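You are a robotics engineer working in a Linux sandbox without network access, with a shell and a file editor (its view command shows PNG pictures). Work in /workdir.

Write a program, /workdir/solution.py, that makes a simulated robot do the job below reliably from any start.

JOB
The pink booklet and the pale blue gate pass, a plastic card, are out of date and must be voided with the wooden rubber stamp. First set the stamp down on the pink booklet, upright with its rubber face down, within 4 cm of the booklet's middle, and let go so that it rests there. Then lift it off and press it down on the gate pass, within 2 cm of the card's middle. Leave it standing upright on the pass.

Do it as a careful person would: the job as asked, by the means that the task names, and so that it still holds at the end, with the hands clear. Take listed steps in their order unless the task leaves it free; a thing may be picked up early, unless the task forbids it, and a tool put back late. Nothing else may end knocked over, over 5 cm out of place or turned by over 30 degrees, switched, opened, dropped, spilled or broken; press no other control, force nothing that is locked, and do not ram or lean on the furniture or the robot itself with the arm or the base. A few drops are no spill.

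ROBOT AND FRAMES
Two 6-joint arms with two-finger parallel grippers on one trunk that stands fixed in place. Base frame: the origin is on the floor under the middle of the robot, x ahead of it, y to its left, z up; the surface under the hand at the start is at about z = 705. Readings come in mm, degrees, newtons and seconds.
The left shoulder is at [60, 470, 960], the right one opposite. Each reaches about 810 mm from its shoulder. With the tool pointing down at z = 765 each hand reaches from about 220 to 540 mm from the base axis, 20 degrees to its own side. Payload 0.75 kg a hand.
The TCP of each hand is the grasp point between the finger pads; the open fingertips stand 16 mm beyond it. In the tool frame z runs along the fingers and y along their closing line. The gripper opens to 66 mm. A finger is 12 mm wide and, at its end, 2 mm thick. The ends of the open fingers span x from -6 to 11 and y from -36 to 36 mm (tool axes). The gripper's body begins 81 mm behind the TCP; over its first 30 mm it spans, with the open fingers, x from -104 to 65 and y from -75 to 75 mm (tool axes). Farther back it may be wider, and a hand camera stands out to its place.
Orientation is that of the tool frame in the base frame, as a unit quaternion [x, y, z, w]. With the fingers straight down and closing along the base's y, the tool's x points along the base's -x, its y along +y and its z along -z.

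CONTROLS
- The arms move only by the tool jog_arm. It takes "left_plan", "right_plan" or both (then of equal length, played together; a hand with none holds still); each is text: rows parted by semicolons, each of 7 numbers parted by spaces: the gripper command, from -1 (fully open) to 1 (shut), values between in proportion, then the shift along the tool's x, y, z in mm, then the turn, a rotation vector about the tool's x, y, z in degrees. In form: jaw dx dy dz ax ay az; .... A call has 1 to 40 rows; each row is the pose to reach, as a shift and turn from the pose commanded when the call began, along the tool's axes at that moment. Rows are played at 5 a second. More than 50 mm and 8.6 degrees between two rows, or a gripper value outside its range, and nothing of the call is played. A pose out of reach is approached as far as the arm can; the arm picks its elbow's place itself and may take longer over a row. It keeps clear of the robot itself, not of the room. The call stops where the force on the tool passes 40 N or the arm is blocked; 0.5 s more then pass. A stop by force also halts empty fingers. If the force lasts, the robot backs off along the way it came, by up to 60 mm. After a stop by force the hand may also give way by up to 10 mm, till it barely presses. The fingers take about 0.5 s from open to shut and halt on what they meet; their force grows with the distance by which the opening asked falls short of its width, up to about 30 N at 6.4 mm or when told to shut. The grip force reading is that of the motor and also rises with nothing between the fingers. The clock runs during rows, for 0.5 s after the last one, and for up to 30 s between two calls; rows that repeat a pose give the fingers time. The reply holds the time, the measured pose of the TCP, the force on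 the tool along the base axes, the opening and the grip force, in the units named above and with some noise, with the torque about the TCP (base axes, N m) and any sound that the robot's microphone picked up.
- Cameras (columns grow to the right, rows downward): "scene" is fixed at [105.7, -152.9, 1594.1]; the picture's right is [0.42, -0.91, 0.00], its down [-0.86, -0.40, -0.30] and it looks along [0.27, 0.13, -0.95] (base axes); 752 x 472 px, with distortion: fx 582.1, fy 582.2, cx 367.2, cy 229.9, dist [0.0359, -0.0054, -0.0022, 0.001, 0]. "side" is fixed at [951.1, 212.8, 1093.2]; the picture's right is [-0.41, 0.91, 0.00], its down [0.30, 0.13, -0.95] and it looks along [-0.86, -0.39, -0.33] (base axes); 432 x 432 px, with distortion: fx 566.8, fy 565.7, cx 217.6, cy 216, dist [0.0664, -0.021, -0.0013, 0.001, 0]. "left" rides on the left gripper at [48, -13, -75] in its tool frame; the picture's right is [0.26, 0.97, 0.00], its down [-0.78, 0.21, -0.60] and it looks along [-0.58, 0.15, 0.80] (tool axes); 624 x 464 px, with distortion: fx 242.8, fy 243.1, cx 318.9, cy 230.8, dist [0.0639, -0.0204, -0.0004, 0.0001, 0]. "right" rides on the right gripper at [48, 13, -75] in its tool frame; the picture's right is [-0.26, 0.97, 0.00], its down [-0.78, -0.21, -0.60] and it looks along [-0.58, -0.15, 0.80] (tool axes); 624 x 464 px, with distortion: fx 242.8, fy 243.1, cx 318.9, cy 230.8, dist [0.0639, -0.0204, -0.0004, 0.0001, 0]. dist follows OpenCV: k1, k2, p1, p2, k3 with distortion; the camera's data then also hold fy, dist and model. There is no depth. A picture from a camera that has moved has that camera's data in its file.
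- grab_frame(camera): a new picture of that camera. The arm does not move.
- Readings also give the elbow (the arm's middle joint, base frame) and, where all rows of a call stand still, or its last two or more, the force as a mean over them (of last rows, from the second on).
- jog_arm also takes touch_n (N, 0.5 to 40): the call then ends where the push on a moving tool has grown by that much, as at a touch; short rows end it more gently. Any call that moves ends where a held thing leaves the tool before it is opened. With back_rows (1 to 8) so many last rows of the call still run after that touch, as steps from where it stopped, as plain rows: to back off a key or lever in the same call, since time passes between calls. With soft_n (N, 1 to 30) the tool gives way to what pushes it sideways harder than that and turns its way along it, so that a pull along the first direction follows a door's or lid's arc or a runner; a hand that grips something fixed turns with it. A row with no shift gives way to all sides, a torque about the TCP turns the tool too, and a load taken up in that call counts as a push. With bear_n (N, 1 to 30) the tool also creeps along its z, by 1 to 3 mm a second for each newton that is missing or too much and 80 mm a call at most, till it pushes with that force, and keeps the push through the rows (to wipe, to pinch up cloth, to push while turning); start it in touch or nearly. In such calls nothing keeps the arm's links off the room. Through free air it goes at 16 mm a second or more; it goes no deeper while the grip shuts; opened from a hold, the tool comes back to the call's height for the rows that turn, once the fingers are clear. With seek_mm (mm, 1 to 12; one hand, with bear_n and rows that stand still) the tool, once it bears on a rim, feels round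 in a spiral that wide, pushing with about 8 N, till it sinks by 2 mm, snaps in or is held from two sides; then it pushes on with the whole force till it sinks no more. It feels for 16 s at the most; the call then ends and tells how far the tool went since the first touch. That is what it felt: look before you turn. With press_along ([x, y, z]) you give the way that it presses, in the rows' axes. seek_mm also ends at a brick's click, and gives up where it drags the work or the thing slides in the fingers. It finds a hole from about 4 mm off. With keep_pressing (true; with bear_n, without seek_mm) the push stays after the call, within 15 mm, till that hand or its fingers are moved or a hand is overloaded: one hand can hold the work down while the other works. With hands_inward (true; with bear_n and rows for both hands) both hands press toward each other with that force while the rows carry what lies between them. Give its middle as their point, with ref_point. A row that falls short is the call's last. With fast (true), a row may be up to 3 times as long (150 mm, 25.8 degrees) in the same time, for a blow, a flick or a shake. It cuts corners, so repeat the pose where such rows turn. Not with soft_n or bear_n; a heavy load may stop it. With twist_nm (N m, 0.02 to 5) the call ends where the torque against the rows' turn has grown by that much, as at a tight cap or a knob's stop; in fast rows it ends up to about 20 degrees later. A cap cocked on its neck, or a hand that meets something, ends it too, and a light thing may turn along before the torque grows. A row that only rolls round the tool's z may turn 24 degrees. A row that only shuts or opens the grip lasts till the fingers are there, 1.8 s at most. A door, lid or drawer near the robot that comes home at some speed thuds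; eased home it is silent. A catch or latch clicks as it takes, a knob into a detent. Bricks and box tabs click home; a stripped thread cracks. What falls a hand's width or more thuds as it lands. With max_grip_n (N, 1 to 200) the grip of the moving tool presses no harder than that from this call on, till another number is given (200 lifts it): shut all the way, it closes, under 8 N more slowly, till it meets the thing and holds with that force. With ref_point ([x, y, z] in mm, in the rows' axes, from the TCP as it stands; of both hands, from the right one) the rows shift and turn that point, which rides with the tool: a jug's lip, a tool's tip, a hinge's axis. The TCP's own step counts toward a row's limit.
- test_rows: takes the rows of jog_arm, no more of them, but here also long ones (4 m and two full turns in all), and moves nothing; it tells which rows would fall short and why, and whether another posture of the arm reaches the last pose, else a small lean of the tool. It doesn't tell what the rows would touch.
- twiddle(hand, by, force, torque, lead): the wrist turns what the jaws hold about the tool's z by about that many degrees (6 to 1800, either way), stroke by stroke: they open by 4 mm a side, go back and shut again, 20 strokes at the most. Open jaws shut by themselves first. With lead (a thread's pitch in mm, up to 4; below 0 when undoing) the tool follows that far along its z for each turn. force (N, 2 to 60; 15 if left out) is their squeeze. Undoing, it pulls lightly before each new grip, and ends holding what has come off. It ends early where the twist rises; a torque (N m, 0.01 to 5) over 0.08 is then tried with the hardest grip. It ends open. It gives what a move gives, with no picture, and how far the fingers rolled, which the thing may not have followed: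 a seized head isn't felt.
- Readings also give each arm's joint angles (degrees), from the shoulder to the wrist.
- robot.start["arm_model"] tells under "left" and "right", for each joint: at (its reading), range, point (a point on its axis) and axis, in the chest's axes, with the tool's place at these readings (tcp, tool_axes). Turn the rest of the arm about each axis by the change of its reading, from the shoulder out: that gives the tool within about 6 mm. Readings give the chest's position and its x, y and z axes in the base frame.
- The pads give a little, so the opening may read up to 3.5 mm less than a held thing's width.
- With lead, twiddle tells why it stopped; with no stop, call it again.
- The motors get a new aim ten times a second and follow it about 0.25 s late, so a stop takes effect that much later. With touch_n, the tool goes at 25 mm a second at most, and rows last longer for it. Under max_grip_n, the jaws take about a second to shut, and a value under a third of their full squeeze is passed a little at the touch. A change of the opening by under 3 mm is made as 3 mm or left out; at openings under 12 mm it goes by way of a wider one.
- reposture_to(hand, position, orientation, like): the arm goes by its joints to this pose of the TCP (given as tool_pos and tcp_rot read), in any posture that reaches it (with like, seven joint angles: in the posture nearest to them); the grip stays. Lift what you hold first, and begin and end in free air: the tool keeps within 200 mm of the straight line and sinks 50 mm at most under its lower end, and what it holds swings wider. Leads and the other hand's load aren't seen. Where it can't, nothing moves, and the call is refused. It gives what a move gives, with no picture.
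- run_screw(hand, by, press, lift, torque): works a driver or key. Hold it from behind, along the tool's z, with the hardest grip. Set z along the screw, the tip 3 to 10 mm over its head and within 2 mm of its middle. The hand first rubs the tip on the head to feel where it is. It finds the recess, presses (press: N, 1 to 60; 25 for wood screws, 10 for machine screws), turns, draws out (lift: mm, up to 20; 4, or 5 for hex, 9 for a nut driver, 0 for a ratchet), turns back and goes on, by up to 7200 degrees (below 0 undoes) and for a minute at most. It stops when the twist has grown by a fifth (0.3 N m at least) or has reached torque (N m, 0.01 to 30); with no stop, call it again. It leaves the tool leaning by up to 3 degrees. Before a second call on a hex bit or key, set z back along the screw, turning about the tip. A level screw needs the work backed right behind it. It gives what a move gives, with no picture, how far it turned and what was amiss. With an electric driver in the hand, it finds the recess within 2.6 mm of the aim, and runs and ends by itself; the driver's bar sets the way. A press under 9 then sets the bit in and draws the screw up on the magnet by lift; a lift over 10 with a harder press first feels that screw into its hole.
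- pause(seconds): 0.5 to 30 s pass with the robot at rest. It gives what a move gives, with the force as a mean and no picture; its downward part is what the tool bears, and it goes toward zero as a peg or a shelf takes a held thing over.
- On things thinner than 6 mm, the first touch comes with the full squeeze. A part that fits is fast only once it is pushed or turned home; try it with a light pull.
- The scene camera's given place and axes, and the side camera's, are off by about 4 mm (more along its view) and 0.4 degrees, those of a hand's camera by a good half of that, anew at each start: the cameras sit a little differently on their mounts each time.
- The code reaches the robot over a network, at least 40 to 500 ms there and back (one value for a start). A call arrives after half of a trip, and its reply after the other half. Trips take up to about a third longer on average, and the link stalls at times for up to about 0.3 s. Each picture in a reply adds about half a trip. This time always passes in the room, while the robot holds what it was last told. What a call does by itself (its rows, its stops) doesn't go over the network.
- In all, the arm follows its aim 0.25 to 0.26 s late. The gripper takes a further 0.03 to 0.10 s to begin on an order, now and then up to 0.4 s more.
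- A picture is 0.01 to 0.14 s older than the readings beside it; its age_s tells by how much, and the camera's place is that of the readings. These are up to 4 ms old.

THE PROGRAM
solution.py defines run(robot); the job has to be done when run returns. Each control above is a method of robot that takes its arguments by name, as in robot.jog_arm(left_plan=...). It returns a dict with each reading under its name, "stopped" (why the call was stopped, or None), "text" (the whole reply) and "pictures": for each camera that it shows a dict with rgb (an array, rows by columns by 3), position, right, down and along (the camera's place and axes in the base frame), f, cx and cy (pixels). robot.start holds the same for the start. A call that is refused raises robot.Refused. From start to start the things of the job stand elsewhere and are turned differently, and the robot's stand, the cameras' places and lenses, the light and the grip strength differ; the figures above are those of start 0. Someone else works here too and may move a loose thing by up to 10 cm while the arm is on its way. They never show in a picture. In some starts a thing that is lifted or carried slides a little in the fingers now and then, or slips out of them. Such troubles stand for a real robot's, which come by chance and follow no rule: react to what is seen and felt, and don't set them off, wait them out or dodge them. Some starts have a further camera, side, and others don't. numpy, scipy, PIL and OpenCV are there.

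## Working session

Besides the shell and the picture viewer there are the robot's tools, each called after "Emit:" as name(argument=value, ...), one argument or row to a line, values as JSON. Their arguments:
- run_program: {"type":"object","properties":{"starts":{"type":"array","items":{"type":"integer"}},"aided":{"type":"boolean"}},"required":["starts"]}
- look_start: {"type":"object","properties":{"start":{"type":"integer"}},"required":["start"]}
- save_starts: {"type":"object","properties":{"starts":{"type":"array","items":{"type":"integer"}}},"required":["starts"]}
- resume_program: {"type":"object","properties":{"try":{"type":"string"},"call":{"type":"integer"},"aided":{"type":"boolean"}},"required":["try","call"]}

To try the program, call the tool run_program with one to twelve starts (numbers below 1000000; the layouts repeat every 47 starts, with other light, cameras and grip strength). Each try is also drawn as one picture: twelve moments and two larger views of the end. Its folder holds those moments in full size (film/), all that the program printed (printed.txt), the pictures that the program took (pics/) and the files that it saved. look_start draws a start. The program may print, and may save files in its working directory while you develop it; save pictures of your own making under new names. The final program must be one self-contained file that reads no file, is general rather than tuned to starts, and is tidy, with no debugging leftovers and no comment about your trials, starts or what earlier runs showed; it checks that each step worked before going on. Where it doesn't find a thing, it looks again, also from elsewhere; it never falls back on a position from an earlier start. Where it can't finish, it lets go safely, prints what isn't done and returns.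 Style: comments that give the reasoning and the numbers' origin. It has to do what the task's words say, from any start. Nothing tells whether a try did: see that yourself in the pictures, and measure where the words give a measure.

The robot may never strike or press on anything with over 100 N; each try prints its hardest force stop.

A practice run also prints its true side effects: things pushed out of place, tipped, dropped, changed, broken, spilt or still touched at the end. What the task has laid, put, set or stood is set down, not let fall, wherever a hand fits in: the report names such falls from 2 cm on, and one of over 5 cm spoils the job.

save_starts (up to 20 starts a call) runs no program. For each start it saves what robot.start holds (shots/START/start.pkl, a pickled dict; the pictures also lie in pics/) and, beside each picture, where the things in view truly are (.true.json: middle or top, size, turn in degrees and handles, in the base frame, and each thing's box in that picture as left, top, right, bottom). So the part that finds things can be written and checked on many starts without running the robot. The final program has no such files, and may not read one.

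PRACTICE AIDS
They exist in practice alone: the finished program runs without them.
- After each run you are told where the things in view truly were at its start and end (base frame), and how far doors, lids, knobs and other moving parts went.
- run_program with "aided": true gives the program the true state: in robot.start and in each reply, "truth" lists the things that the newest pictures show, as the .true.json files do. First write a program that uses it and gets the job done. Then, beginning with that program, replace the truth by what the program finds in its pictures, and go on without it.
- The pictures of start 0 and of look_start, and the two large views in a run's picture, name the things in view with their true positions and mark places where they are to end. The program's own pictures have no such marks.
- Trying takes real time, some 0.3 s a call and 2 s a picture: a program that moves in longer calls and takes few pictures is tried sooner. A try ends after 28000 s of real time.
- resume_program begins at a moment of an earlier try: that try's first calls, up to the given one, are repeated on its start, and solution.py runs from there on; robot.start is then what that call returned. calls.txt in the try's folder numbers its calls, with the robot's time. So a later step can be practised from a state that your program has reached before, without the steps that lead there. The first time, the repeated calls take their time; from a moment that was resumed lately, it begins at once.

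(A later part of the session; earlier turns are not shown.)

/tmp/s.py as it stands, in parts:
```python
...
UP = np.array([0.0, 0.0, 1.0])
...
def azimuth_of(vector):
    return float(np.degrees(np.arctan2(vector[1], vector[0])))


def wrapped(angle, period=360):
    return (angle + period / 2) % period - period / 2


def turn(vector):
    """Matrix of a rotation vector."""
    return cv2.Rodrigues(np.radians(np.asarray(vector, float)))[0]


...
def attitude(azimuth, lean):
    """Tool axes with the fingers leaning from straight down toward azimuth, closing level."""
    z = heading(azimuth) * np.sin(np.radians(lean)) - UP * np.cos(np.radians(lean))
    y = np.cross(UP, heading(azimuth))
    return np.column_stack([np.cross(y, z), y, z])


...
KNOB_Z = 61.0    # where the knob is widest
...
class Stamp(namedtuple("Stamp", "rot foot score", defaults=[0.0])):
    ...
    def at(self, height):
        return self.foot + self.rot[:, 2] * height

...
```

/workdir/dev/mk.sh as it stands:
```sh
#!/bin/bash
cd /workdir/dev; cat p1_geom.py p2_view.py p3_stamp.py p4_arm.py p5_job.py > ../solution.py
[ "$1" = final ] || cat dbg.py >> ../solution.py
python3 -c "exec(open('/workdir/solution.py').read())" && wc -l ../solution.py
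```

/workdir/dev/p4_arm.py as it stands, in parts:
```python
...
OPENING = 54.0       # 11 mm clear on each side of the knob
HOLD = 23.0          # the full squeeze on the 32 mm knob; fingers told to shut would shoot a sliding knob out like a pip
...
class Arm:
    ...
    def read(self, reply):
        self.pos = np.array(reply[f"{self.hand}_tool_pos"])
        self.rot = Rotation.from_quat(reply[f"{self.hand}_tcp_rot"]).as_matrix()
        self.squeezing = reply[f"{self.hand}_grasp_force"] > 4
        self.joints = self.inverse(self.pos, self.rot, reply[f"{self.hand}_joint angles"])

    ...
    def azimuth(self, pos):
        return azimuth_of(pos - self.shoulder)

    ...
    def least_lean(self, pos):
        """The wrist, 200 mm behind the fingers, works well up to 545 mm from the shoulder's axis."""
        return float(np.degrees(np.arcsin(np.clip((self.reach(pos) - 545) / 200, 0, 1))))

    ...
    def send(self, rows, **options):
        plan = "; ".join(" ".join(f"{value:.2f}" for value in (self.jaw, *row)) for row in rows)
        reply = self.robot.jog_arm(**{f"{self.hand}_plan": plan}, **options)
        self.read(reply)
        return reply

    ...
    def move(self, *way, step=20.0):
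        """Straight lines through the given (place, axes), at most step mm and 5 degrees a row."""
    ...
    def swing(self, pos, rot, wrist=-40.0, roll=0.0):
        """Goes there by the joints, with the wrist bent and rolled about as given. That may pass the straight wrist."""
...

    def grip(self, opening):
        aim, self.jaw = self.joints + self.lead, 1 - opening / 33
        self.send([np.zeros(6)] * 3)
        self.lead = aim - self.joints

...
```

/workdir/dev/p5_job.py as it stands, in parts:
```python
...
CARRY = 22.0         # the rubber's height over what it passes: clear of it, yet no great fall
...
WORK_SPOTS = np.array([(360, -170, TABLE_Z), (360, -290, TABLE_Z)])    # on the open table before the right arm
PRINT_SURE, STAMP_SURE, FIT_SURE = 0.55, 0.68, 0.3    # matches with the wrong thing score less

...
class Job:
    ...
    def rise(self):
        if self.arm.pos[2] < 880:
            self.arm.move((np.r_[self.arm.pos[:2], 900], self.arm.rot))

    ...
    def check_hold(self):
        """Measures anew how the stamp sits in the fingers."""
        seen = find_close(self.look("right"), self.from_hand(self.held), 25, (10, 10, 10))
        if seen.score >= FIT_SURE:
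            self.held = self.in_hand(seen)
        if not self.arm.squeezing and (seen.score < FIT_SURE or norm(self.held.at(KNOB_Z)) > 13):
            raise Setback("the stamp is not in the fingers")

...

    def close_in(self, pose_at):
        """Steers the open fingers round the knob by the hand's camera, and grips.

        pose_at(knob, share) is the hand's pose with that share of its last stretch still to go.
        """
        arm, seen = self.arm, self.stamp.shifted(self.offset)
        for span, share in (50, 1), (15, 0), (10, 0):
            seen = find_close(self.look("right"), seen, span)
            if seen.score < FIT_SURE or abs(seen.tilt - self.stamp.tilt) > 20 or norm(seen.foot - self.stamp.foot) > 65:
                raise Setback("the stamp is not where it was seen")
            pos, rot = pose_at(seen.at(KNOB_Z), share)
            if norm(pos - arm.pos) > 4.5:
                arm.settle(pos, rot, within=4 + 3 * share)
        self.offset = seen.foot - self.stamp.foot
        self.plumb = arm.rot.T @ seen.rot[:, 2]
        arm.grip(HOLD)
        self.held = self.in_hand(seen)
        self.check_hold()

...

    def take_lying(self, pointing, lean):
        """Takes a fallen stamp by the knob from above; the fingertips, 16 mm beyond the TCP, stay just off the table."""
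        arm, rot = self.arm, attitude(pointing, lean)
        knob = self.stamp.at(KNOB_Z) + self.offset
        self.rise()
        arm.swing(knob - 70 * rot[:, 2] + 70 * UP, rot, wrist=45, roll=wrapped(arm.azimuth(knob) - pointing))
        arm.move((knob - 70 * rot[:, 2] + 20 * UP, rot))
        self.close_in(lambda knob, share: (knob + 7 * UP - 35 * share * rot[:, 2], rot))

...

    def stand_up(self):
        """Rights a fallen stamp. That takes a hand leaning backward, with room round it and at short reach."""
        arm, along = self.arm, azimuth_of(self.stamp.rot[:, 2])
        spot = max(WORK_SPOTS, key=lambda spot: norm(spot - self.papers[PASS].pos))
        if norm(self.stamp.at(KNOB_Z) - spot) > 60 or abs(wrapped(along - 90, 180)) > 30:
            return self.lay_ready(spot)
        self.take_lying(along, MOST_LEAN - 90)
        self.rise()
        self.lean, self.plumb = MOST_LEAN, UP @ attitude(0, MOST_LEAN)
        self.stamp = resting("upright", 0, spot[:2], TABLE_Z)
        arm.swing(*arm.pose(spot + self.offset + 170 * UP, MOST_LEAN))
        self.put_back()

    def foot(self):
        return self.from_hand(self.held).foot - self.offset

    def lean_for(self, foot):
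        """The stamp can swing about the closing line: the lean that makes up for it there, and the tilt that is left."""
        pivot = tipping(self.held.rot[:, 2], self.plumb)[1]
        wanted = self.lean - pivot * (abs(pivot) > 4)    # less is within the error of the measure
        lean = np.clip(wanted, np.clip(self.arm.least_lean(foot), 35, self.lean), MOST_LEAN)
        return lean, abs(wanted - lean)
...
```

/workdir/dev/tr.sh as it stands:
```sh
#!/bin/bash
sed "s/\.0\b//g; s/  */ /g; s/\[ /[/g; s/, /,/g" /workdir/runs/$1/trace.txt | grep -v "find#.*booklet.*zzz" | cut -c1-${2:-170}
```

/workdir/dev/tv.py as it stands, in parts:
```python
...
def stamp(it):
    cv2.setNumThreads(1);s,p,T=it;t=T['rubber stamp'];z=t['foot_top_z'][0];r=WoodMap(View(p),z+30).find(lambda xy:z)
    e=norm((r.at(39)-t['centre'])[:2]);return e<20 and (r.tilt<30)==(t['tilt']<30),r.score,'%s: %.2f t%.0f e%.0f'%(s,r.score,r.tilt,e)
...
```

Emit:
run_program(
  starts=[116,117,118],
  aided=true,
)

```text
start 116: the program ran to its end; ended at 213 s after 140 calls; force stops 0; side effects: stamp tipped; picture: runs/019_start116/film.png
truly, at the start (base frame, mm): rubber stamp middle [325.0, -63.0, 744.0], turned -90.0 degrees; pink booklet middle [438.0, 84.0, 756.0], turned -138.0 degrees; expired gate pass middle [407.0, -218.0, 706.0], turned -98.0 degrees; sketch book middle [468.0, 262.0, 883.0], turned -91.0 degrees; garden catalogue middle [475.0, 276.0, 868.0], turned -91.0 degrees; bin bag roll middle [332.0, 198.0, 738.0], turned -93.0 degrees; rural architecture book middle [474.0, 290.0, 860.0], turned -91.0 degrees; stove catalogue middle [478.0, 303.0, 858.0], turned -91.0 degrees; ironwork catalogue middle [481.0, 314.0, 855.0], turned -91.0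 degrees; magazine file middle [468.0, 303.0, 862.0], turned -91.0 degrees; roof light catalogue middle [483.0, 326.0, 853.0], turned -91.0 degrees; stair catalogue middle [476.0, 338.0, 860.0], turned -91.0 degrees; filled bin bag middle [665.0, -165.0, 781.0]; bin bag roll tail middle [295.0, 302.0, 710.0], its own corners [[256.0, 367.0, 705.0], [249.0, 247.0, 710.0], [334.0, 242.0, 708.0], [340.0, 362.0, 705.0]], 96% lying open; drafting machine beam middle [638.0, 108.0, 740.0], slid to 0.0 (shut -420.0, open 20.0); drafting tape middle [580.0, -415.0, 714.0], turned -90.0 degrees
truly, at the end (base frame, mm): rubber stamp middle [324.0, 3.0, 721.0], turned -16.0 degrees; pink booklet middle [440.0, 87.0, 756.0], turned -139.0 degrees; expired gate pass middle [407.0, -218.0, 706.0], turned -98.0 degrees; bin bag roll middle [332.0, 198.0, 738.0], turned -93.0 degrees; sketch book middle [468.0, 262.0, 883.0], turned -91.0 degrees; garden catalogue middle [475.0, 276.0, 868.0], turned -91.0 degrees; rural architecture book middle [474.0, 290.0, 860.0], turned -91.0 degrees; stove catalogue middle [478.0, 303.0, 858.0], turned -91.0 degrees; stair catalogue middle [476.0, 338.0, 860.0], turned -91.0 degrees; ironwork catalogue middle [481.0, 314.0, 855.0], turned -91.0 degrees; magazine file middle [468.0, 303.0, 862.0], turned -91.0 degrees; roof light catalogue middle [483.0, 326.0, 853.0], turned -91.0 degrees; bin bag roll tail middle [295.0, 302.0, 710.0], its own corners [[256.0, 367.0, 705.0], [249.0, 247.0, 710.0], [334.0, 242.0, 708.0], [340.0, 362.0, 705.0]], 96% lying open; drafting machine beam middle [638.0, 108.0, 740.0], slid to -0.0 (shut -420.0, open 20.0); filled bin bag middle [665.0, -165.0, 781.0]
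truly, parts that move: drafting machine beam slides from -420 (shut) to 20 (open) mm: 0 at the start, 0 to 0 on the way, -0 at the end; calculator one key slides from 0 (shut) to 3 (open) mm: -0 at the start, -0 to -0 on the way, -0 at the end; calculator equals key slides from 0 (shut) to 3 (open) mm: -0 at the start, -0 to -0 on the way, -0 at the end; calculator clear key slides from 0 (shut) to 3 (open) mm: -0 at the start, -0 to -0 on the way, -0 at the end; calculator zero key slides from 0 (shut) to 3 (open) mm: -0 at the start, -0 to -0 on the way, -0 at the end; calculator two key slides from 0 (shut) to 3 (open) mm: -0 at the start, -0 to -0 on the way, -0 at the end
Trying again: the stamp is not in the fingers.
Trying again: the stamp is not where it was seen.
Trying again: the stamp is not where it was seen.
Trying again: the stamp is not where it was seen.
Trying again: the stamp is not where it was seen.
Trying again: the stamp is not where it was seen.
Trying again: the stamp is not where it was seen.
Trying again: the stamp is not where it was seen.
Trying again: the stamp is not where it was seen.
Trying again: the stamp is not where it was seen.
Not stamped: the booklet and the gate pass, as the stamp could not be set on the booklet.

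start 117: the program ran to its end; ended at 124 s after 81 calls; force stops 0; side effects: none; picture: runs/019_start117/film.png
truly, at the start (base frame, mm): rubber stamp middle [311.0, -217.0, 744.0], turned -90.0 degrees; pink booklet middle [438.0, 84.0, 756.0], turned -138.0 degrees; expired gate pass middle [387.0, -183.0, 706.0], turned 61.0 degrees; sketch book middle [468.0, 263.0, 883.0], turned -91.0 degrees; rural architecture book middle [474.0, 290.0, 860.0], turned -91.0 degrees; bin bag roll middle [332.0, 198.0, 738.0], turned -93.0 degrees; ironwork catalogue middle [481.0, 314.0, 855.0], turned -91.0 degrees; roof light catalogue middle [483.0, 326.0, 853.0], turned -91.0 degrees; magazine file middle [468.0, 303.0, 862.0], turned -91.0 degrees; stair catalogue middle [476.0, 338.0, 860.0], turned -91.0 degrees; drafting tape middle [580.0, -415.0, 714.0], turned -90.0 degrees; eraser middle [560.0, -485.0, 711.0], turned -20.0 degrees; bin bag roll tail middle [295.0, 302.0, 710.0], its own corners [[255.0, 367.0, 705.0], [249.0, 247.0, 710.0], [334.0, 242.0, 708.0], [340.0, 362.0, 705.0]], 96% lying open; drafting machine beam middle [638.0, 109.0, 740.0], slid to 0.0 (shut -420.0, open 20.0); filled bin bag middle [665.0, -165.0, 781.0]; clutch pencil middle [590.0, -570.0, 710.0], turned 2.0 degrees
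truly, at the end (base frame, mm): rubber stamp middle [386.0, -185.0, 745.0], turned -116.0 degrees; pink booklet middle [439.0, 85.0, 756.0], turned -138.0 degrees; expired gate pass middle [387.0, -183.0, 706.0], turned 61.0 degrees; stair catalogue middle [476.0, 338.0, 860.0], turned -91.0 degrees; sketch book middle [468.0, 263.0, 883.0], turned -91.0 degrees; roof light catalogue middle [483.0, 326.0, 853.0], turned -91.0 degrees; ironwork catalogue middle [481.0, 314.0, 855.0], turned -91.0 degrees; rural architecture book middle [474.0, 290.0, 860.0], turned -91.0 degrees; drafting tape middle [580.0, -415.0, 714.0], turned -90.0 degrees; filled bin bag middle [665.0, -165.0, 781.0]; eraser middle [560.0, -485.0, 711.0], turned -20.0 degrees; magazine file middle [468.0, 303.0, 862.0], turned -91.0 degrees; folded drafting arm protractor head middle [482.0, 615.0, 766.0], turned to -0.0 degrees (shut -45.0, open 45.0)
truly, parts that move: drafting machine beam slides from -420 (shut) to 20 (open) mm: 0 at the start, -0.1 to 0 on the way, -0 at the end; folded drafting arm protractor head turns from -45 (shut) to 45 (open) degrees: -0 at the start, -0 to -0 on the way, -0 at the end; calculator four key slides from 0 (shut) to 3 (open) mm: -0 at the start, -0 to -0 on the way, -0 at the end; calculator five key slides from 0 (shut) to 3 (open) mm: -0 at the start, -0 to -0 on the way, -0 at the end; calculator eight key slides from 0 (shut) to 3 (open) mm: -0 at the start, -0 to -0 on the way, -0 at the end; calculator seven key slides from 0 (shut) to 3 (open) mm: -0 at the start, -0 to -0 on the way, -0 at the end; calculator clear key slides from 0 (shut) to 3 (open) mm: -0 at the start, -0 to -0 on the way, -0 at the end; drawing lamp upper arm turns from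 -5 (shut) to 35 (open) degrees: -0 at the start, -0 to -0 on the way, -0 at the end
Trying again: the right arm cannot get there: it found no way there; nothing moved.
The stamp stands 20 mm from the middle of the booklet.
The stamp stands 2 mm from the middle of the gate pass.

start 118: the program ran to its end; ended at 140 s after 75 calls; force stops 0; side effects: stamp tipped; stamp was dropped, not set down; stamp was not pressed home; picture: runs/019_start118/film.png
truly, at the start (base frame, mm): rubber stamp middle [357.0, -36.0, 744.0], turned -90.0 degrees; pink booklet middle [488.0, 84.0, 756.0], turned -138.0 degrees; expired gate pass middle [439.0, -214.0, 706.0], turned 153.0 degrees; sketch book middle [518.0, 262.0, 883.0], turned -91.0 degrees; bin bag roll middle [382.0, 198.0, 738.0], turned -93.0 degrees; rural architecture book middle [524.0, 290.0, 860.0], turned -91.0 degrees; stove catalogue middle [528.0, 303.0, 858.0], turned -91.0 degrees; ironwork catalogue middle [531.0, 314.0, 855.0], turned -91.0 degrees; roof light catalogue middle [533.0, 326.0, 853.0], turned -91.0 degrees; stair catalogue middle [526.0, 338.0, 860.0], turned -91.0 degrees; magazine file middle [518.0, 303.0, 862.0], turned -91.0 degrees; casement catalogue middle [531.0, 346.0, 858.0], turned -91.0 degrees; bin bag roll tail middle [345.0, 302.0, 710.0], its own corners [[306.0, 367.0, 705.0], [299.0, 247.0, 710.0], [384.0, 242.0, 708.0], [390.0, 362.0, 705.0]], 96% lying open; filled bin bag middle [715.0, -165.0, 781.0]; drafting tape middle [630.0, -415.0, 714.0], turned -90.0 degrees; drafting machine beam middle [688.0, 108.0, 740.0], slid to 0.0 (shut -420.0, open 20.0)
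truly, at the end (base frame, mm): rubber stamp middle [335.0, -161.0, 721.0], turned -101.0 degrees; pink booklet middle [488.0, 84.0, 756.0], turned -138.0 degrees; expired gate pass middle [439.0, -214.0, 706.0], turned 153.0 degrees; filled bin bag middle [715.0, -165.0, 781.0]; stair catalogue middle [526.0, 338.0, 860.0], turned -91.0 degrees; casement catalogue middle [531.0, 346.0, 858.0], turned -91.0 degrees; sketch book middle [518.0, 262.0, 883.0], turned -91.0 degrees; roof light catalogue middle [533.0, 326.0, 853.0], turned -91.0 degrees; ironwork catalogue middle [531.0, 314.0, 855.0], turned -91.0 degrees; stove catalogue middle [528.0, 303.0, 858.0], turned -91.0 degrees; rural architecture book middle [524.0, 290.0, 860.0], turned -91.0 degrees; drafting tape middle [630.0, -415.0, 714.0], turned -90.0 degrees; magazine file middle [518.0, 303.0, 862.0], turned -91.0 degrees; eraser middle [610.0, -485.0, 711.0], turned -20.0 degrees; bin bag roll middle [382.0, 198.0, 738.0], turned -93.0 degrees; drafting machine beam middle [688.0, 108.0, 740.0], slid to 0.0 (shut -420.0, open 20.0)
truly, parts that move: drafting machine beam slides from -420 (shut) to 20 (open) mm: 0 at the start, 0 to 0 on the way, 0 at the end; calculator one key slides from 0 (shut) to 3 (open) mm: -0 at the start, -0 to -0 on the way, -0 at the end; calculator four key slides from 0 (shut) to 3 (open) mm: -0 at the start, -0 to -0 on the way, -0 at the end
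Trying again: the stamp is not in the fingers.
Trying again: the right arm cannot get there: it found no way there; nothing moved.
Trying again: the right arm fell short.
Trying again: the right arm fell short.
Trying again: the right arm fell short.
Trying again: the right arm fell short.
Trying again: the right arm fell short.
Trying again: the right arm fell short.
Trying again: the right arm fell short.
Not stamped: the booklet and the gate pass, as the stamp could not be set on the booklet.
```

```bash
cd /workdir; dev/tr.sh 019_start116 | head -60; echo; dev/tr.sh 019_start118 | sed -n '14,110p'
```

```text
 jog t8 [357 446 1150] F [-10 0 -10] g 66.00 0 j [2 96 -1] 
SURVEY offset [0 0 0]
 rep t10 [438 -436 910] F [14 2 -4] g 66.00 0 j [-1 -14 1] 
 find#0 b 0.82 v1 err [-6 -3 1]
 find#0 g 0.88 v1 err [-4 -6 0]
 findS#0 0.84 tilt 0 [321 -68 744] err [-4 -4 0]
PICK_UP offset [0 0 0]
 rep t14 [295 -144 881] F [-8 -7 6] g 66.00 0 j [-37 -35 19] 
 jog t16 [294 -139 811] F [-5 -5 9] g 54.10 0 j [-28 -48 7] 
 close#2 0.60 tilt 2 d [-6 10 -1] err [-11 6 -1] inhand [-3 11 95] T [325,-63,744] 0
 jog t19 [301 -98 766] F [-5 -8 8] g 54.10 0 j [-29 -51 6] 
 close#3 0.59 tilt 2 d [0 -2 1] err [-11 4 -1] inhand [-20 -1 36] T [325,-63,744] 0
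 jog t21 [312 -62 756] F [-6 -7 8] g 54.10 0 j [-31 -45 9] 
 jog t23 [313 -60 757] F [1 -1 -8] g 54.10 0 j [-30 -46 9] 
 jog t24 [311 -61 761] F [5 7 -13] g 54.10 0 j [-30 -45 9] 
 close#4 0.56 tilt 3 d [2 0 0] err [-9 4 -1] inhand [-4 -4 1] T [325,-63,744] 0
 jog t25 [313 -60 759] F [-5 -6 10] g 54.10 0 j [-30 -46 9] 
 jog t26 [316 -60 760] F [-4 -4 -9] g 54.10 0 j [-30 -46 9] 
 jog t28 [318 -59 762] F [-3 -2 -2] g 27.40 30 j [-30 -46 9] 
 close#5 0.58 tilt 3 d [4 -1 1] err [-10 4 -2] inhand [-3 -2 -2] T [328,-63,745] 1
 jog t30 [316 -63 779] F [6 7 -14] g 27.40 30 j [-31 -44 10] 
 close#6 0.57 tilt 3 d [0 -1 0] err [-9 4 -2] inhand [-4 -2 -2] T [327,-68,763] 1
 jog t33 [333 -32 779] F [-4 -9 6] g 27.70 30 j [-18 -37 8] 
 close#7 0.60 tilt 3 d [0 0 -1] err [-9 4 -1] inhand [-2 -2 -2] T [343,-37,761] 1
 rep t36 [328 -41 812] F [0 -3 -10] g 27.70 30 j [-18 33 -3] 
 jog t37 [330 -32 762] F [2 8 17] g 27.40 29 j [-28 21 7] 
 jog t39 [330 -32 762] F [-1 0 0] g 54.50 0 j [-29 21 8] !! right hand out of reach,approached as far as the arm can: row 1 (row 1: the arm can't take that pose from this
 jog t41 [327 -40 811] F [0 1 -8] g 54.50 0 j [-26 22 4] 
!!FAKE dropped
 close#8 0.15 tilt 41 d [-17 26 3] err [-27 -32 96] inhand [-25 19 -3] T [337,-2,727] 108
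!!PRINT Trying again: the stamp is not in the fingers.
 jog t43 [328 -40 812] F [1 2 -8] g 54.50 0 j [-26 23 4] 
SURVEY offset [-6 7 -1]
 jog t45 [326 -40 903] F [-1 -2 -8] g 54.50 0 j [-17 36 -6] 
 rep t47 [437 -436 910] F [12 2 -5] g 54.50 0 j [0 -15 0] 
 findS#9 0.72 tilt 107 [332 -8 727] err [-6 -6 0]
STAND_UP offset [-6 7 -1]
LAY_READY offset [-6 7 -1]
 rep t50 [320 5 850] F [-10 -18 0] g 54.50 0 j [0 59 1] 
 jog t52 [318 6 798] F [3 3 4] g 54.50 0 j [0 53 1] 
 close#10 0.45 tilt 109 d [12 -2 0] err [1 0 -1] inhand [-9 -12 81] T [337,-2,727] 108
 jog t54 [334 11 752] F [-10 -16 5] g 54.50 0 j [0 49 0] 
 jog t56 [336 11 752] F [5 10 -6] g 54.50 0 j [0 49 0] 
 jog t57 [335 11 757] F [8 14 -9] g 54.50 0 j [0 50 -1] 
 close#11 0.34 tilt 108 d [-10 5 0] err [-1 0 -1] inhand [-2 11 38] T [324,3,721] 89
 jog t59 [329 24 728] F [-9 -17 7] g 54.50 0 j [0 47 1] 
 close#12 0.27 tilt 109 d [-1 1 1] err [-2 1 0] inhand [1 1 8] T [324,3,721] 89
!!PRINT Trying again: the stamp is not where it was seen.
 jog t60 [330 24 728] F [-7 -15 6] g 54.50 0 j [0 47 1] 
SURVEY offset [-6 7 -1]
 jog t64 [329 24 900] F [-2 -2 -8] g 54.50 0 j [0 68 1] 
 rep t66 [438 -436 910] F [13 2 -4] g 54.50 0 j [0 -14 0] 
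 findS#13 0.72 tilt 107 [315 -2 727] err [-9 -4 6]
STAND_UP offset [-6 7 -1]
LAY_READY offset [-6 7 -1]
 rep t70 [312 8 850] F [-9 -18 0] g 54.50 0 j [0 59 1] 
 jog t71 [310 9 796] F [1 3 4] g 54.50 0 j [0 53 1] 
 close#14 0.37 tilt 106 d [12 1 -2] err [2 1 -4] inhand [-12 -11 81] T [324,3,721] 89
 jog t74 [326 16 748] F [-10 -16 6] g 54.50 0 j [0 49 0] 
 jog t75 [327 18 748] F [-2 -4 -7] g 54.50 0 j [0 49 -1] 

 jog t25 [358 -47 754] F [1 1 -10] g 54.10 0 j [-4 -40 2] 
 jog t26 [361 -45 762] F [0 0 -8] g 54.10 0 j [-4 -40 2] 
 close#4 0.55 tilt 4 d [1 1 1] err [5 -9 -2] inhand [-3 -1 -1] T [357,-36,744] 0
 jog t29 [362 -44 764] F [-1 -1 -4] g 28.10 21 j [-4 -40 2] 
 close#5 0.57 tilt 4 d [-1 1 1] err [5 -9 -2] inhand [-1 1 -1] T [356,-35,745] 1
 jog t31 [359 -46 780] F [6 7 -13] g 28.10 22 j [-5 -36 2] 
 close#6 0.57 tilt 5 d [0 0 0] err [5 -9 -1] inhand [-1 1 -2] T [353,-37,762] 1
 rep t35 [355 -55 814] F [0 -2 -9] g 28.10 22 j [-3 36 -2] 
 jog t37 [354 -54 753] F [2 4 7] g 27.90 21 j [-5 23 0] 
 jog t38 [351 -58 746] F [1 2 5] g 53.70 0 j [-5 23 0] 
 jog t41 [350 -59 801] F [2 2 -9] g 53.60 0 j [-4 31 -1] 
!!FAKE dropped
 close#7 0.05 tilt 43 d [24 -2 18] err [-2 -13 101] inhand [-16 -22 -14] T [356,-52,727] 108
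!!PRINT Trying again: the stamp is not in the fingers.
 jog t43 [350 -59 802] F [1 1 -8] g 53.60 0 j [-4 31 -1] 
SURVEY offset [10 -16 -1]
 jog t45 [348 -60 899] F [0 0 -8] g 53.60 0 j [-3 46 -3] 
 rep t47 [437 -435 909] F [12 1 -6] g 53.60 0 j [-2 -15 2] 
 findS#8 0.78 tilt 107 [352 -50 727] err [-4 2 0]
STAND_UP offset [10 -16 -1]
LAY_READY offset [10 -16 -1]
 rep t52 [374 -74 851] F [-10 -12 0] g 53.60 0 j [0 53 2] 
 jog t53 [373 -73 799] F [2 2 6] g 53.60 0 j [0 47 2] 
 close#9 0.45 tilt 108 d [-10 10 -3] err [-2 -4 -4] inhand [-4 14 85] T [356,-52,727] 108
 jog t56 [368 -56 749] F [-8 -10 6] g 53.60 0 j [-1 42 4] 
 jog t58 [366 -58 747] F [9 13 -7] g 53.60 0 j [-1 42 4] 
 jog t59 [367 -58 756] F [10 13 -9] g 53.60 0 j [-1 42 3] 
 close#10 0.44 tilt 109 d [-4 -2 3] err [-1 -5 -2] inhand [1 2 37] T [351,-55,727] 108
 jog t62 [371 -53 724] F [-8 -12 5] g 53.60 0 j [-1 39 5] 
 close#11 0.43 tilt 110 d [-1 -1 2] err [-1 -6 1] inhand [2 1 3] T [351,-55,727] 108
 jog t64 [368 -55 725] F [9 12 -9] g 53.60 0 j [-1 38 5] 
 jog t65 [368 -53 728] F [0 -2 -8] g 53.60 0 j [-1 39 4] 
 jog t67 [369 -51 731] F [-3 -4 0] g 29.20 22 j [0 40 3] 
 close#12 0.37 tilt 111 d [-1 2 0] err [0 -6 0] inhand [3 0 9] T [351,-57,729] 110
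 !!HOLD [3 0 9 3 -1 4] True
 jog t74 [364 -308 733] F [-10 -3 6] g 29.20 22 j [19 33 -120] 
 jog t76 [365 -309 733] F [-5 -4 5] g 54.20 0 j [19 33 -120] 
SURVEY offset [1 -21 4]
 jog t79 [366 -308 900] F [0 0 -8] g 54.20 0 j [12 62 -109] 
 rep t82 [437 -435 909] F [12 1 -6] g 54.20 0 j [-2 -14 1] 
 findS#13 0.76 tilt 107 [366 -324 727] err [-2 3 0]
STAND_UP offset [1 -21 4]
 rep t86 [358 -308 859] F [-9 -8 0] g 54.20 0 j [-16 60 -53] 
 jog t88 [356 -306 806] F [2 2 6] g 54.20 0 j [-18 52 -51] 
 close#14 0.56 tilt 105 d [-5 11 -6] err [-5 -7 -3] inhand [-18 -3 87] T [368,-327,727] 108
 jog t91 [353 -307 753] F [2 1 6] g 54.20 0 j [-21 44 -46] 
 jog t92 [353 -306 753] F [-3 -4 -9] g 54.20 0 j [-21 44 -46] 
 jog t94 [357 -303 759] F [0 0 -9] g 54.20 0 j [-21 44 -46] 
 close#15 0.52 tilt 105 d [3 -1 2] err [-3 -7 -1] inhand [0 -2 40] T [368,-327,727] 108
 jog t96 [357 -316 726] F [1 1 6] g 54.20 0 j [-23 39 -45] 
 jog t97 [359 -316 726] F [-8 -5 6] g 54.20 0 j [-24 39 -45] 
 close#16 0.50 tilt 106 d [1 0 2] err [-2 -7 1] inhand [-3 -4 3] T [368,-327,727] 108
 jog t100 [363 -312 729] F [-2 0 -9] g 54.20 0 j [-23 40 -46] 
 jog t102 [365 -312 729] F [-2 -2 -2] g 29.90 21 j [-23 40 -45] 
 close#17 0.51 tilt 106 d [2 0 1] err [-2 -7 2] inhand [-1 1 6] T [369,-327,728] 108
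 jog t106 [363 -312 897] F [-1 0 -8] g 29.90 21 j [-16 66 -57] 
!!PRINT Trying again: the right arm cannot get there: it found no way there; nothing moved.
CARRY offset [6 -8 0]
 jog t113 [394 -261 934] F [-9 -6 3] g 29.80 21 j [155 48 -168] 
 close#18 0.42 tilt 18 d [0 0 0] err [3 -8 0] inhand [-1 1 6] T [389,-254,912] 19
 !!HOLD [-1 1 6 -1 -17 3] True
 jog t116 [395 -260 870] F [-7 -1 8] g 29.80 22 j [155 64 -175] !! right hand out of reach,approached as far as the arm can: row 8 (row 8: joint 6 at its end (1 is at the
 close#19 0.42 tilt 17 d [0 -1 0] err [4 -8 0] inhand [-1 0 5] T [390,-252,848] 18
 jog t118 [397 -260 865] F [-7 0 8] g 29.80 22 j [155 65 -175] !! right hand out of reach,approached as far as the arm can: row 1 (row 1: joint 6 at its end (1 is at the 
!!PRINT Trying again: the right arm fell short.
CARRY offset [6 -8 0]
 jog t120 [399 -252 862] F [-6 -5 4] g 29.80 21 j [159 64 -175] !! right hand out of reach,approached as far as the arm can: row 3 (row 3: joint 6 at its end (1 is at the
!!PRINT Trying again: the right arm fell short.
CARRY offset [6 -8 0]
 jog t122 [401 -242 863] F [-6 -5 5] g 29.80 21 j [162 63 -175] !! right hand out of reach,approached as far as the arm can: row 2 (row 2: joint 6 at its end (1 is at the
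!!PRINT Trying again: the right arm fell short.
CARRY offset [6 -8 0]
 jog t123 [403 -232 864] F [-7 -5 6] g 29.80 22 j [166 62 -175] !! right hand out of reach,approached as far as the arm can: row 2 (row 2: joint 6 at its end (1 is at the
!!PRINT Trying again: the right arm fell short.
CARRY offset [6 -8 0]
 jog t124 [404 -223 864] F [-6 -6 6] g 29.80 21 j [169 61 -175] !! right hand out of reach,approached as far as the arm can: row 2 (row 2: joint 6 at its end (1 is at the
!!PRINT Trying again: the right arm fell short.
CARRY offset [6 -8 0]
 jog t126 [406 -214 864] F [-6 -6 6] g 29.80 21 j [171 60 -175] !! right hand out of reach,approached as far as the arm can: row 2 (row 2: joint 6 at its end (1 is at the
!!PRINT Trying again: the right arm fell short.
CARRY offset [6 -8 0]
 jog t127 [408 -192 863] F [-5 -7 6] g 29.80 22 j [175 58 -175] !! right hand out of reach,approached as far as the arm can: row 3 (row 3: joint 4,6 at its end (1 is at t
!!PRINT Trying again: the right arm fell short.
!!PRINT Not stamped: the booklet and the gate pass,as the stamp could not be set on the booklet.
 jog t129 [409 -191 854] F [-5 -4 8] g 29.80 22 j [175 62 -175] !! right hand out of reach,approached as far as the arm can: row 3 (row 3: joint 4,6 at its end (1 is at t
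 jogB t134 [409 -190 804] F [-5 -2 9] g 29.80 22 j [175 70 -175] !! right hand out of reach,approached as far as the arm can: row 23 (row 23: joint 4,6 at its end (1 is a
 jog t136 [409 -190 804] F [3 5 -15] g 29.80 21 j [175 69 -175] 
 jog t138 [410 -190 804] F [4 1 -14] g 53.70 0 j [176 69 -175] 
 jog t140 [406 -192 906] F [9 4 -10] g 53.70 0 j [175 50 -175] 
```

View /workdir/runs/019_start118/film.png

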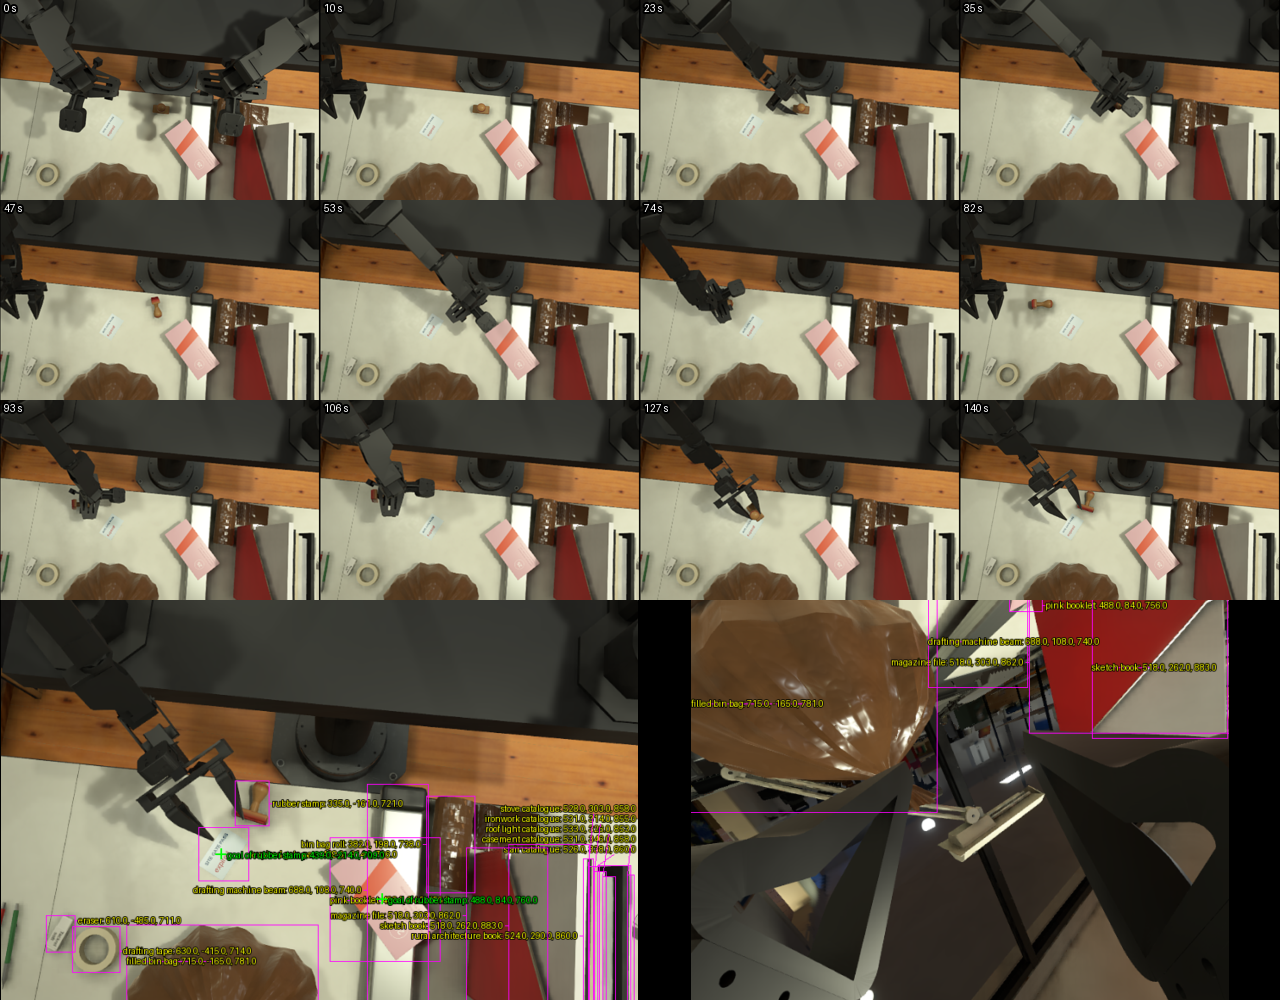

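```bash
cd /workdir/dev; cp p5_job.py p5_v2.txt; python3 - <<'E'
s=open('p5_job.py').read()
old=s[s.index("    def take_lying"):s.index("    def foot(self)")]
new='''    def stand_up(self):
        """Rights a fallen stamp: lifted by its knob in a loose grip, it swings down and hangs upright."""
        arm, knob = self.arm, self.stamp.at(KNOB_Z) + self.offset
        outward = arm.azimuth(knob)
        roll = wrapped(outward - azimuth_of(self.stamp.rot[:, 2]), 180)    # the fingers close across its axis
        rot = attitude(outward, arm.least_lean(knob)) @ turn(UP * roll)
        self.rise()
        arm.swing(knob - 70 * rot[:, 2] + 70 * UP, rot, wrist=45, roll=roll)
        arm.move((knob - 70 * rot[:, 2] + 20 * UP, rot))
        # The fingertips, 16 mm beyond the TCP, stay just off the table.
        self.close_in(lambda knob, share: (knob + 7 * UP - 45 * share * rot[:, 2], rot), LOOSE)
        top = arm.pos + (KNOB_Z - 16 + CARRY) * UP
        arm.move((top, arm.rot), step=5)
        self.robot.pause(seconds=2)
        self.check_hold()
        arm.move((top - (CARRY+3) * UP, arm.rot), step=5)
        self.check_hold()
        arm.grip(OPENING)
        self.held = self.stamp = None

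'''
s=s.replace(old,new)
s=s.replace("def close_in(self, pose_at):","def close_in(self, pose_at, force=200):").replace("arm.grip(HOLD)","arm.grip(HOLD, force)")
s=s.replace("PRINT_SURE, STAMP_SURE,","LOOSE = 1.0\nPRINT_SURE, STAMP_SURE,")
open('p5_job.py','w').write(s)
s=open('p4_arm.py').read()
s=s.replace('''    def grip(self, opening):
        aim, self.jaw = self.joints + self.lead, 1 - opening / 33
        self.send([np.zeros(6)] * 3)''','''    def grip(self, opening, force=200):
        aim, self.jaw = self.joints + self.lead, 1 - opening / 33
        self.send([np.zeros(6)] * 3, max_grip_n=force)''')
open('p4_arm.py','w').write(s)
E
./mk.sh; grep -n "" ../runs/019_start118/calls.txt | sed -n 20,36p | cut -c1-120
```

```text
1024 ../solution.py
20:20 38.5 s jog_arm
21:21 40.6 s jog_arm
22:22 41.1 s grab_frame
23:23 42.9 s jog_arm
24:24 44.9 s jog_arm
25:25 47.3 s reposture_to
26:26 47.8 s grab_frame
27:27 51.5 s reposture_to
28:28 53.2 s jog_arm
29:29 53.7 s grab_frame
30:30 56.1 s jog_arm
31:31 57.5 s jog_arm
32:32 58.9 s jog_arm
33:33 59.4 s grab_frame
34:34 61.7 s jog_arm
35:35 62.1 s grab_frame
36:36 63.8 s jog_arm
```

Emit:
resume_program(
  try="019_start118",
  call=25,
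  aided=true,
)

```text
start 118: the program ran to its end; ended at 213 s after 102 calls; force stops 0; side effects: none; picture: runs/020_start118/film.png
truly, at the start (base frame, mm): rubber stamp middle [357.0, -36.0, 744.0], turned -90.0 degrees; pink booklet middle [488.0, 84.0, 756.0], turned -138.0 degrees; expired gate pass middle [439.0, -214.0, 706.0], turned 153.0 degrees; sketch book middle [518.0, 262.0, 883.0], turned -91.0 degrees; bin bag roll middle [382.0, 198.0, 738.0], turned -93.0 degrees; rural architecture book middle [524.0, 290.0, 860.0], turned -91.0 degrees; stove catalogue middle [528.0, 303.0, 858.0], turned -91.0 degrees; ironwork catalogue middle [531.0, 314.0, 855.0], turned -91.0 degrees; roof light catalogue middle [533.0, 326.0, 853.0], turned -91.0 degrees; stair catalogue middle [526.0, 338.0, 860.0], turned -91.0 degrees; magazine file middle [518.0, 303.0, 862.0], turned -91.0 degrees; casement catalogue middle [531.0, 346.0, 858.0], turned -91.0 degrees; bin bag roll tail middle [345.0, 302.0, 710.0], its own corners [[306.0, 367.0, 705.0], [299.0, 247.0, 710.0], [384.0, 242.0, 708.0], [390.0, 362.0, 705.0]], 96% lying open; filled bin bag middle [715.0, -165.0, 781.0]; drafting tape middle [630.0, -415.0, 714.0], turned -90.0 degrees; drafting machine beam middle [688.0, 108.0, 740.0], slid to 0.0 (shut -420.0, open 20.0)
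truly, at the end (base frame, mm): rubber stamp middle [438.0, -213.0, 745.0], turned 179.0 degrees; pink booklet middle [487.0, 85.0, 756.0], turned -138.0 degrees; expired gate pass middle [439.0, -214.0, 706.0], turned 153.0 degrees; stair catalogue middle [526.0, 338.0, 860.0], turned -91.0 degrees; casement catalogue middle [531.0, 346.0, 858.0], turned -91.0 degrees; drafting tape middle [630.0, -415.0, 714.0], turned -90.0 degrees; sketch book middle [518.0, 262.0, 883.0], turned -91.0 degrees; roof light catalogue middle [533.0, 326.0, 853.0], turned -91.0 degrees; ironwork catalogue middle [531.0, 314.0, 855.0], turned -91.0 degrees; stove catalogue middle [528.0, 303.0, 858.0], turned -91.0 degrees; rural architecture book middle [524.0, 290.0, 860.0], turned -91.0 degrees; filled bin bag middle [715.0, -165.0, 781.0]; eraser middle [610.0, -485.0, 711.0], turned -20.0 degrees; magazine file middle [518.0, 303.0, 862.0], turned -91.0 degrees
truly, parts that move: drafting machine beam slides from -420 (shut) to 20 (open) mm: 0 at the start, -0.1 to 0 on the way, -0 at the end; calculator one key slides from 0 (shut) to 3 (open) mm: -0 at the start, -0 to -0 on the way, -0 at the end; calculator four key slides from 0 (shut) to 3 (open) mm: -0 at the start, -0 to -0 on the way, -0 at the end
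Trying again: the stamp is not in the fingers.
The stamp stands 27 mm from the middle of the booklet.
The stamp stands 2 mm from the middle of the gate pass.
```

```bash
cd /workdir; dev/tr.sh 020_start118 | head -64
```

```text
 jog t51 [362 444 1149] F [12 -1 9] g 66.00 0 j [0 96 0] 
SURVEY offset [0 0 0]
 rep t52 [436 -436 909] F [10 1 -5] g 53.60 0 j [-1 -15 1] 
 find#0 b 0.73 v1 err [-2 3 1]
 find#0 g 0.85 v1 err [-4 4 0]
 findS#0 0.78 tilt 107 [352 -50 727] err [-4 2 0]
STAND_UP offset [0 0 0]
 rep t57 [372 -48 853] F [-11 -17 -1] g 53.60 0 j [0 73 39] 
 jog t59 [370 -48 798] F [3 3 4] g 53.60 0 j [0 66 38] 
 close#1 0.52 tilt 107 d [0 -5 -5] err [-2 -2 -5] inhand [-5 0 83] T [356,-52,727] 108
 jog t62 [369 -53 755] F [2 3 6] g 53.60 0 j [0 61 38] 
 jog t64 [372 -51 756] F [2 5 -7] g 53.60 0 j [0 60 38] 
 jog t65 [372 -51 765] F [-1 -1 -8] g 53.60 0 j [0 61 38] 
 close#2 0.48 tilt 108 d [1 -1 3] err [-1 -3 -2] inhand [-2 1 47] T [356,-52,727] 108
 jog t68 [374 -49 725] F [-11 -13 5] g 53.60 0 j [0 57 38] 
 close#3 0.41 tilt 110 d [0 -1 5] err [-2 -3 2] inhand [1 -1 2] T [356,-52,727] 108
 jog t70 [374 -50 726] F [12 16 -9] g 53.60 0 j [0 56 38] 
 jog t74 [374 -51 727] F [8 10 -2] g 30.60 3 j [0 56 38] 
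 close#4 0.39 tilt 109 d [0 0 0] err [-1 -4 2] inhand [0 0 5] T [356,-52,728] 108
 !!HOLD [0 0 5 0 1 0] False
 jog t78 [374 -51 794] F [0 0 -9] g 30.30 2 j [0 63 38] 
 pau t82 [375 -50 796] F [1 3 -8] g 30.30 2 j [0 63 38] 
 close#5 0.34 tilt 113 d [-3 0 5] err [-3 -4 2] inhand [3 1 0] T [368,-51,771] 18
 !!HOLD [3 1 0 1 -4 3] False
 jog t85 [372 -54 768] F [-9 -12 7] g 28.60 2 j [0 60 38] 
 close#6 0.28 tilt 119 d [-4 -2 1] err [-2 -4 3] inhand [8 1 -1] T [368,-52,745] 3
!!PRINT Trying again: the stamp is not in the fingers.
 jog t87 [372 -54 767] F [-5 -6 3] g 54.60 0 j [0 60 38] 
SURVEY offset [3 -12 4]
 jog t90 [372 -55 899] F [1 0 -8] g 54.60 0 j [0 77 38] 
 rep t93 [437 -435 910] F [11 1 -4] g 54.60 0 j [-1 -14 1] 
 findS#7 0.85 tilt 0 [364 -50 744] err [-4 4 0]
PICK_UP offset [3 -12 4]
 rep t97 [321 -127 885] F [-5 -8 6] g 54.60 0 j [0 -28 0] 
 jog t99 [318 -122 815] F [-6 -5 9] g 54.60 0 j [0 -43 0] 
 close#9 0.57 tilt 5 d [7 1 -8] err [7 -9 -4] inhand [3 -10 97] T [368,-53,744] 0
 jog t103 [347 -97 762] F [-5 -4 9] g 54.60 0 j [0 -47 0] 
 close#10 0.57 tilt 5 d [-3 0 1] err [3 -10 -2] inhand [-22 2 35] T [368,-53,744] 0
 jog t106 [372 -66 754] F [-5 -7 8] g 54.60 0 j [0 -41 0] 
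 jog t107 [368 -69 753] F [7 7 -12] g 54.60 0 j [0 -41 0] 
 jog t108 [369 -62 762] F [-1 -4 -9] g 54.60 0 j [0 -41 0] 
 close#11 0.51 tilt 5 d [1 0 1] err [5 -9 -2] inhand [-3 -3 0] T [368,-53,744] 0
 jog t112 [369 -61 763] F [-1 -2 -1] g 28.60 22 j [-1 -41 0] 
 close#12 0.50 tilt 7 d [-3 4 1] err [5 -9 -2] inhand [-3 1 1] T [365,-50,745] 2
CARRY offset [9 -17 -1]
 jog t114 [367 -66 776] F [7 6 -14] g 28.60 21 j [0 -38 0] 
 close#13 0.51 tilt 8 d [-1 -1 -1] err [4 -9 -2] inhand [-2 1 0] T [363,-56,758] 3
 see#14 0.82 d [0 -2 0] err [-4 4 -1]
 jog t118 [390 -32 782] F [-6 -10 6] g 28.60 22 j [0 -32 0] 
 close#15 0.53 tilt 7 d [1 1 1] err [4 -9 -2] inhand [-3 1 1] T [386,-22,764] 3
 see#16 0.82 d [0 0 0] err [-4 5 0]
 jog t121 [386 -35 832] F [6 9 -11] g 28.40 21 j [-1 -26 0] 
 close#17 0.57 tilt 7 d [-1 -1 -1] err [3 -9 -2] inhand [-2 1 0] T [383,-26,814] 3
 see#18 0.81 d [0 -2 0] err [-5 4 -1]
 jog t125 [425 20 831] F [-7 -12 4] g 28.40 21 j [0 -17 0] 
 close#19 0.61 tilt 7 d [1 1 0] err [3 -9 -3] inhand [-3 1 1] T [423,30,814] 3
 see#20 0.78 d [0 -2 0] err [-5 3 -1]
 jog t130 [477 95 833] F [-12 -16 4] g 28.40 22 j [2 -1 -2] 
 close#21 0.62 tilt 7 d [0 0 1] err [3 -7 -2] inhand [-3 1 1] T [476,103,815] 3
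 see#22 0.68 d [3 -4 0] err [-5 0 0]
 find#22 b 0.43 v0.3 err [-4 4 1]
SET_DOWN offset [7 -10 -1]
 jog t133 [479 95 822] F [-12 -14 6] g 28.40 21 j [2 -3 -2] 
 close#23 0.56 tilt 6 d [-1 0 0] err [3 -8 -2] inhand [-3 1 0] T [477,104,805] 3
```

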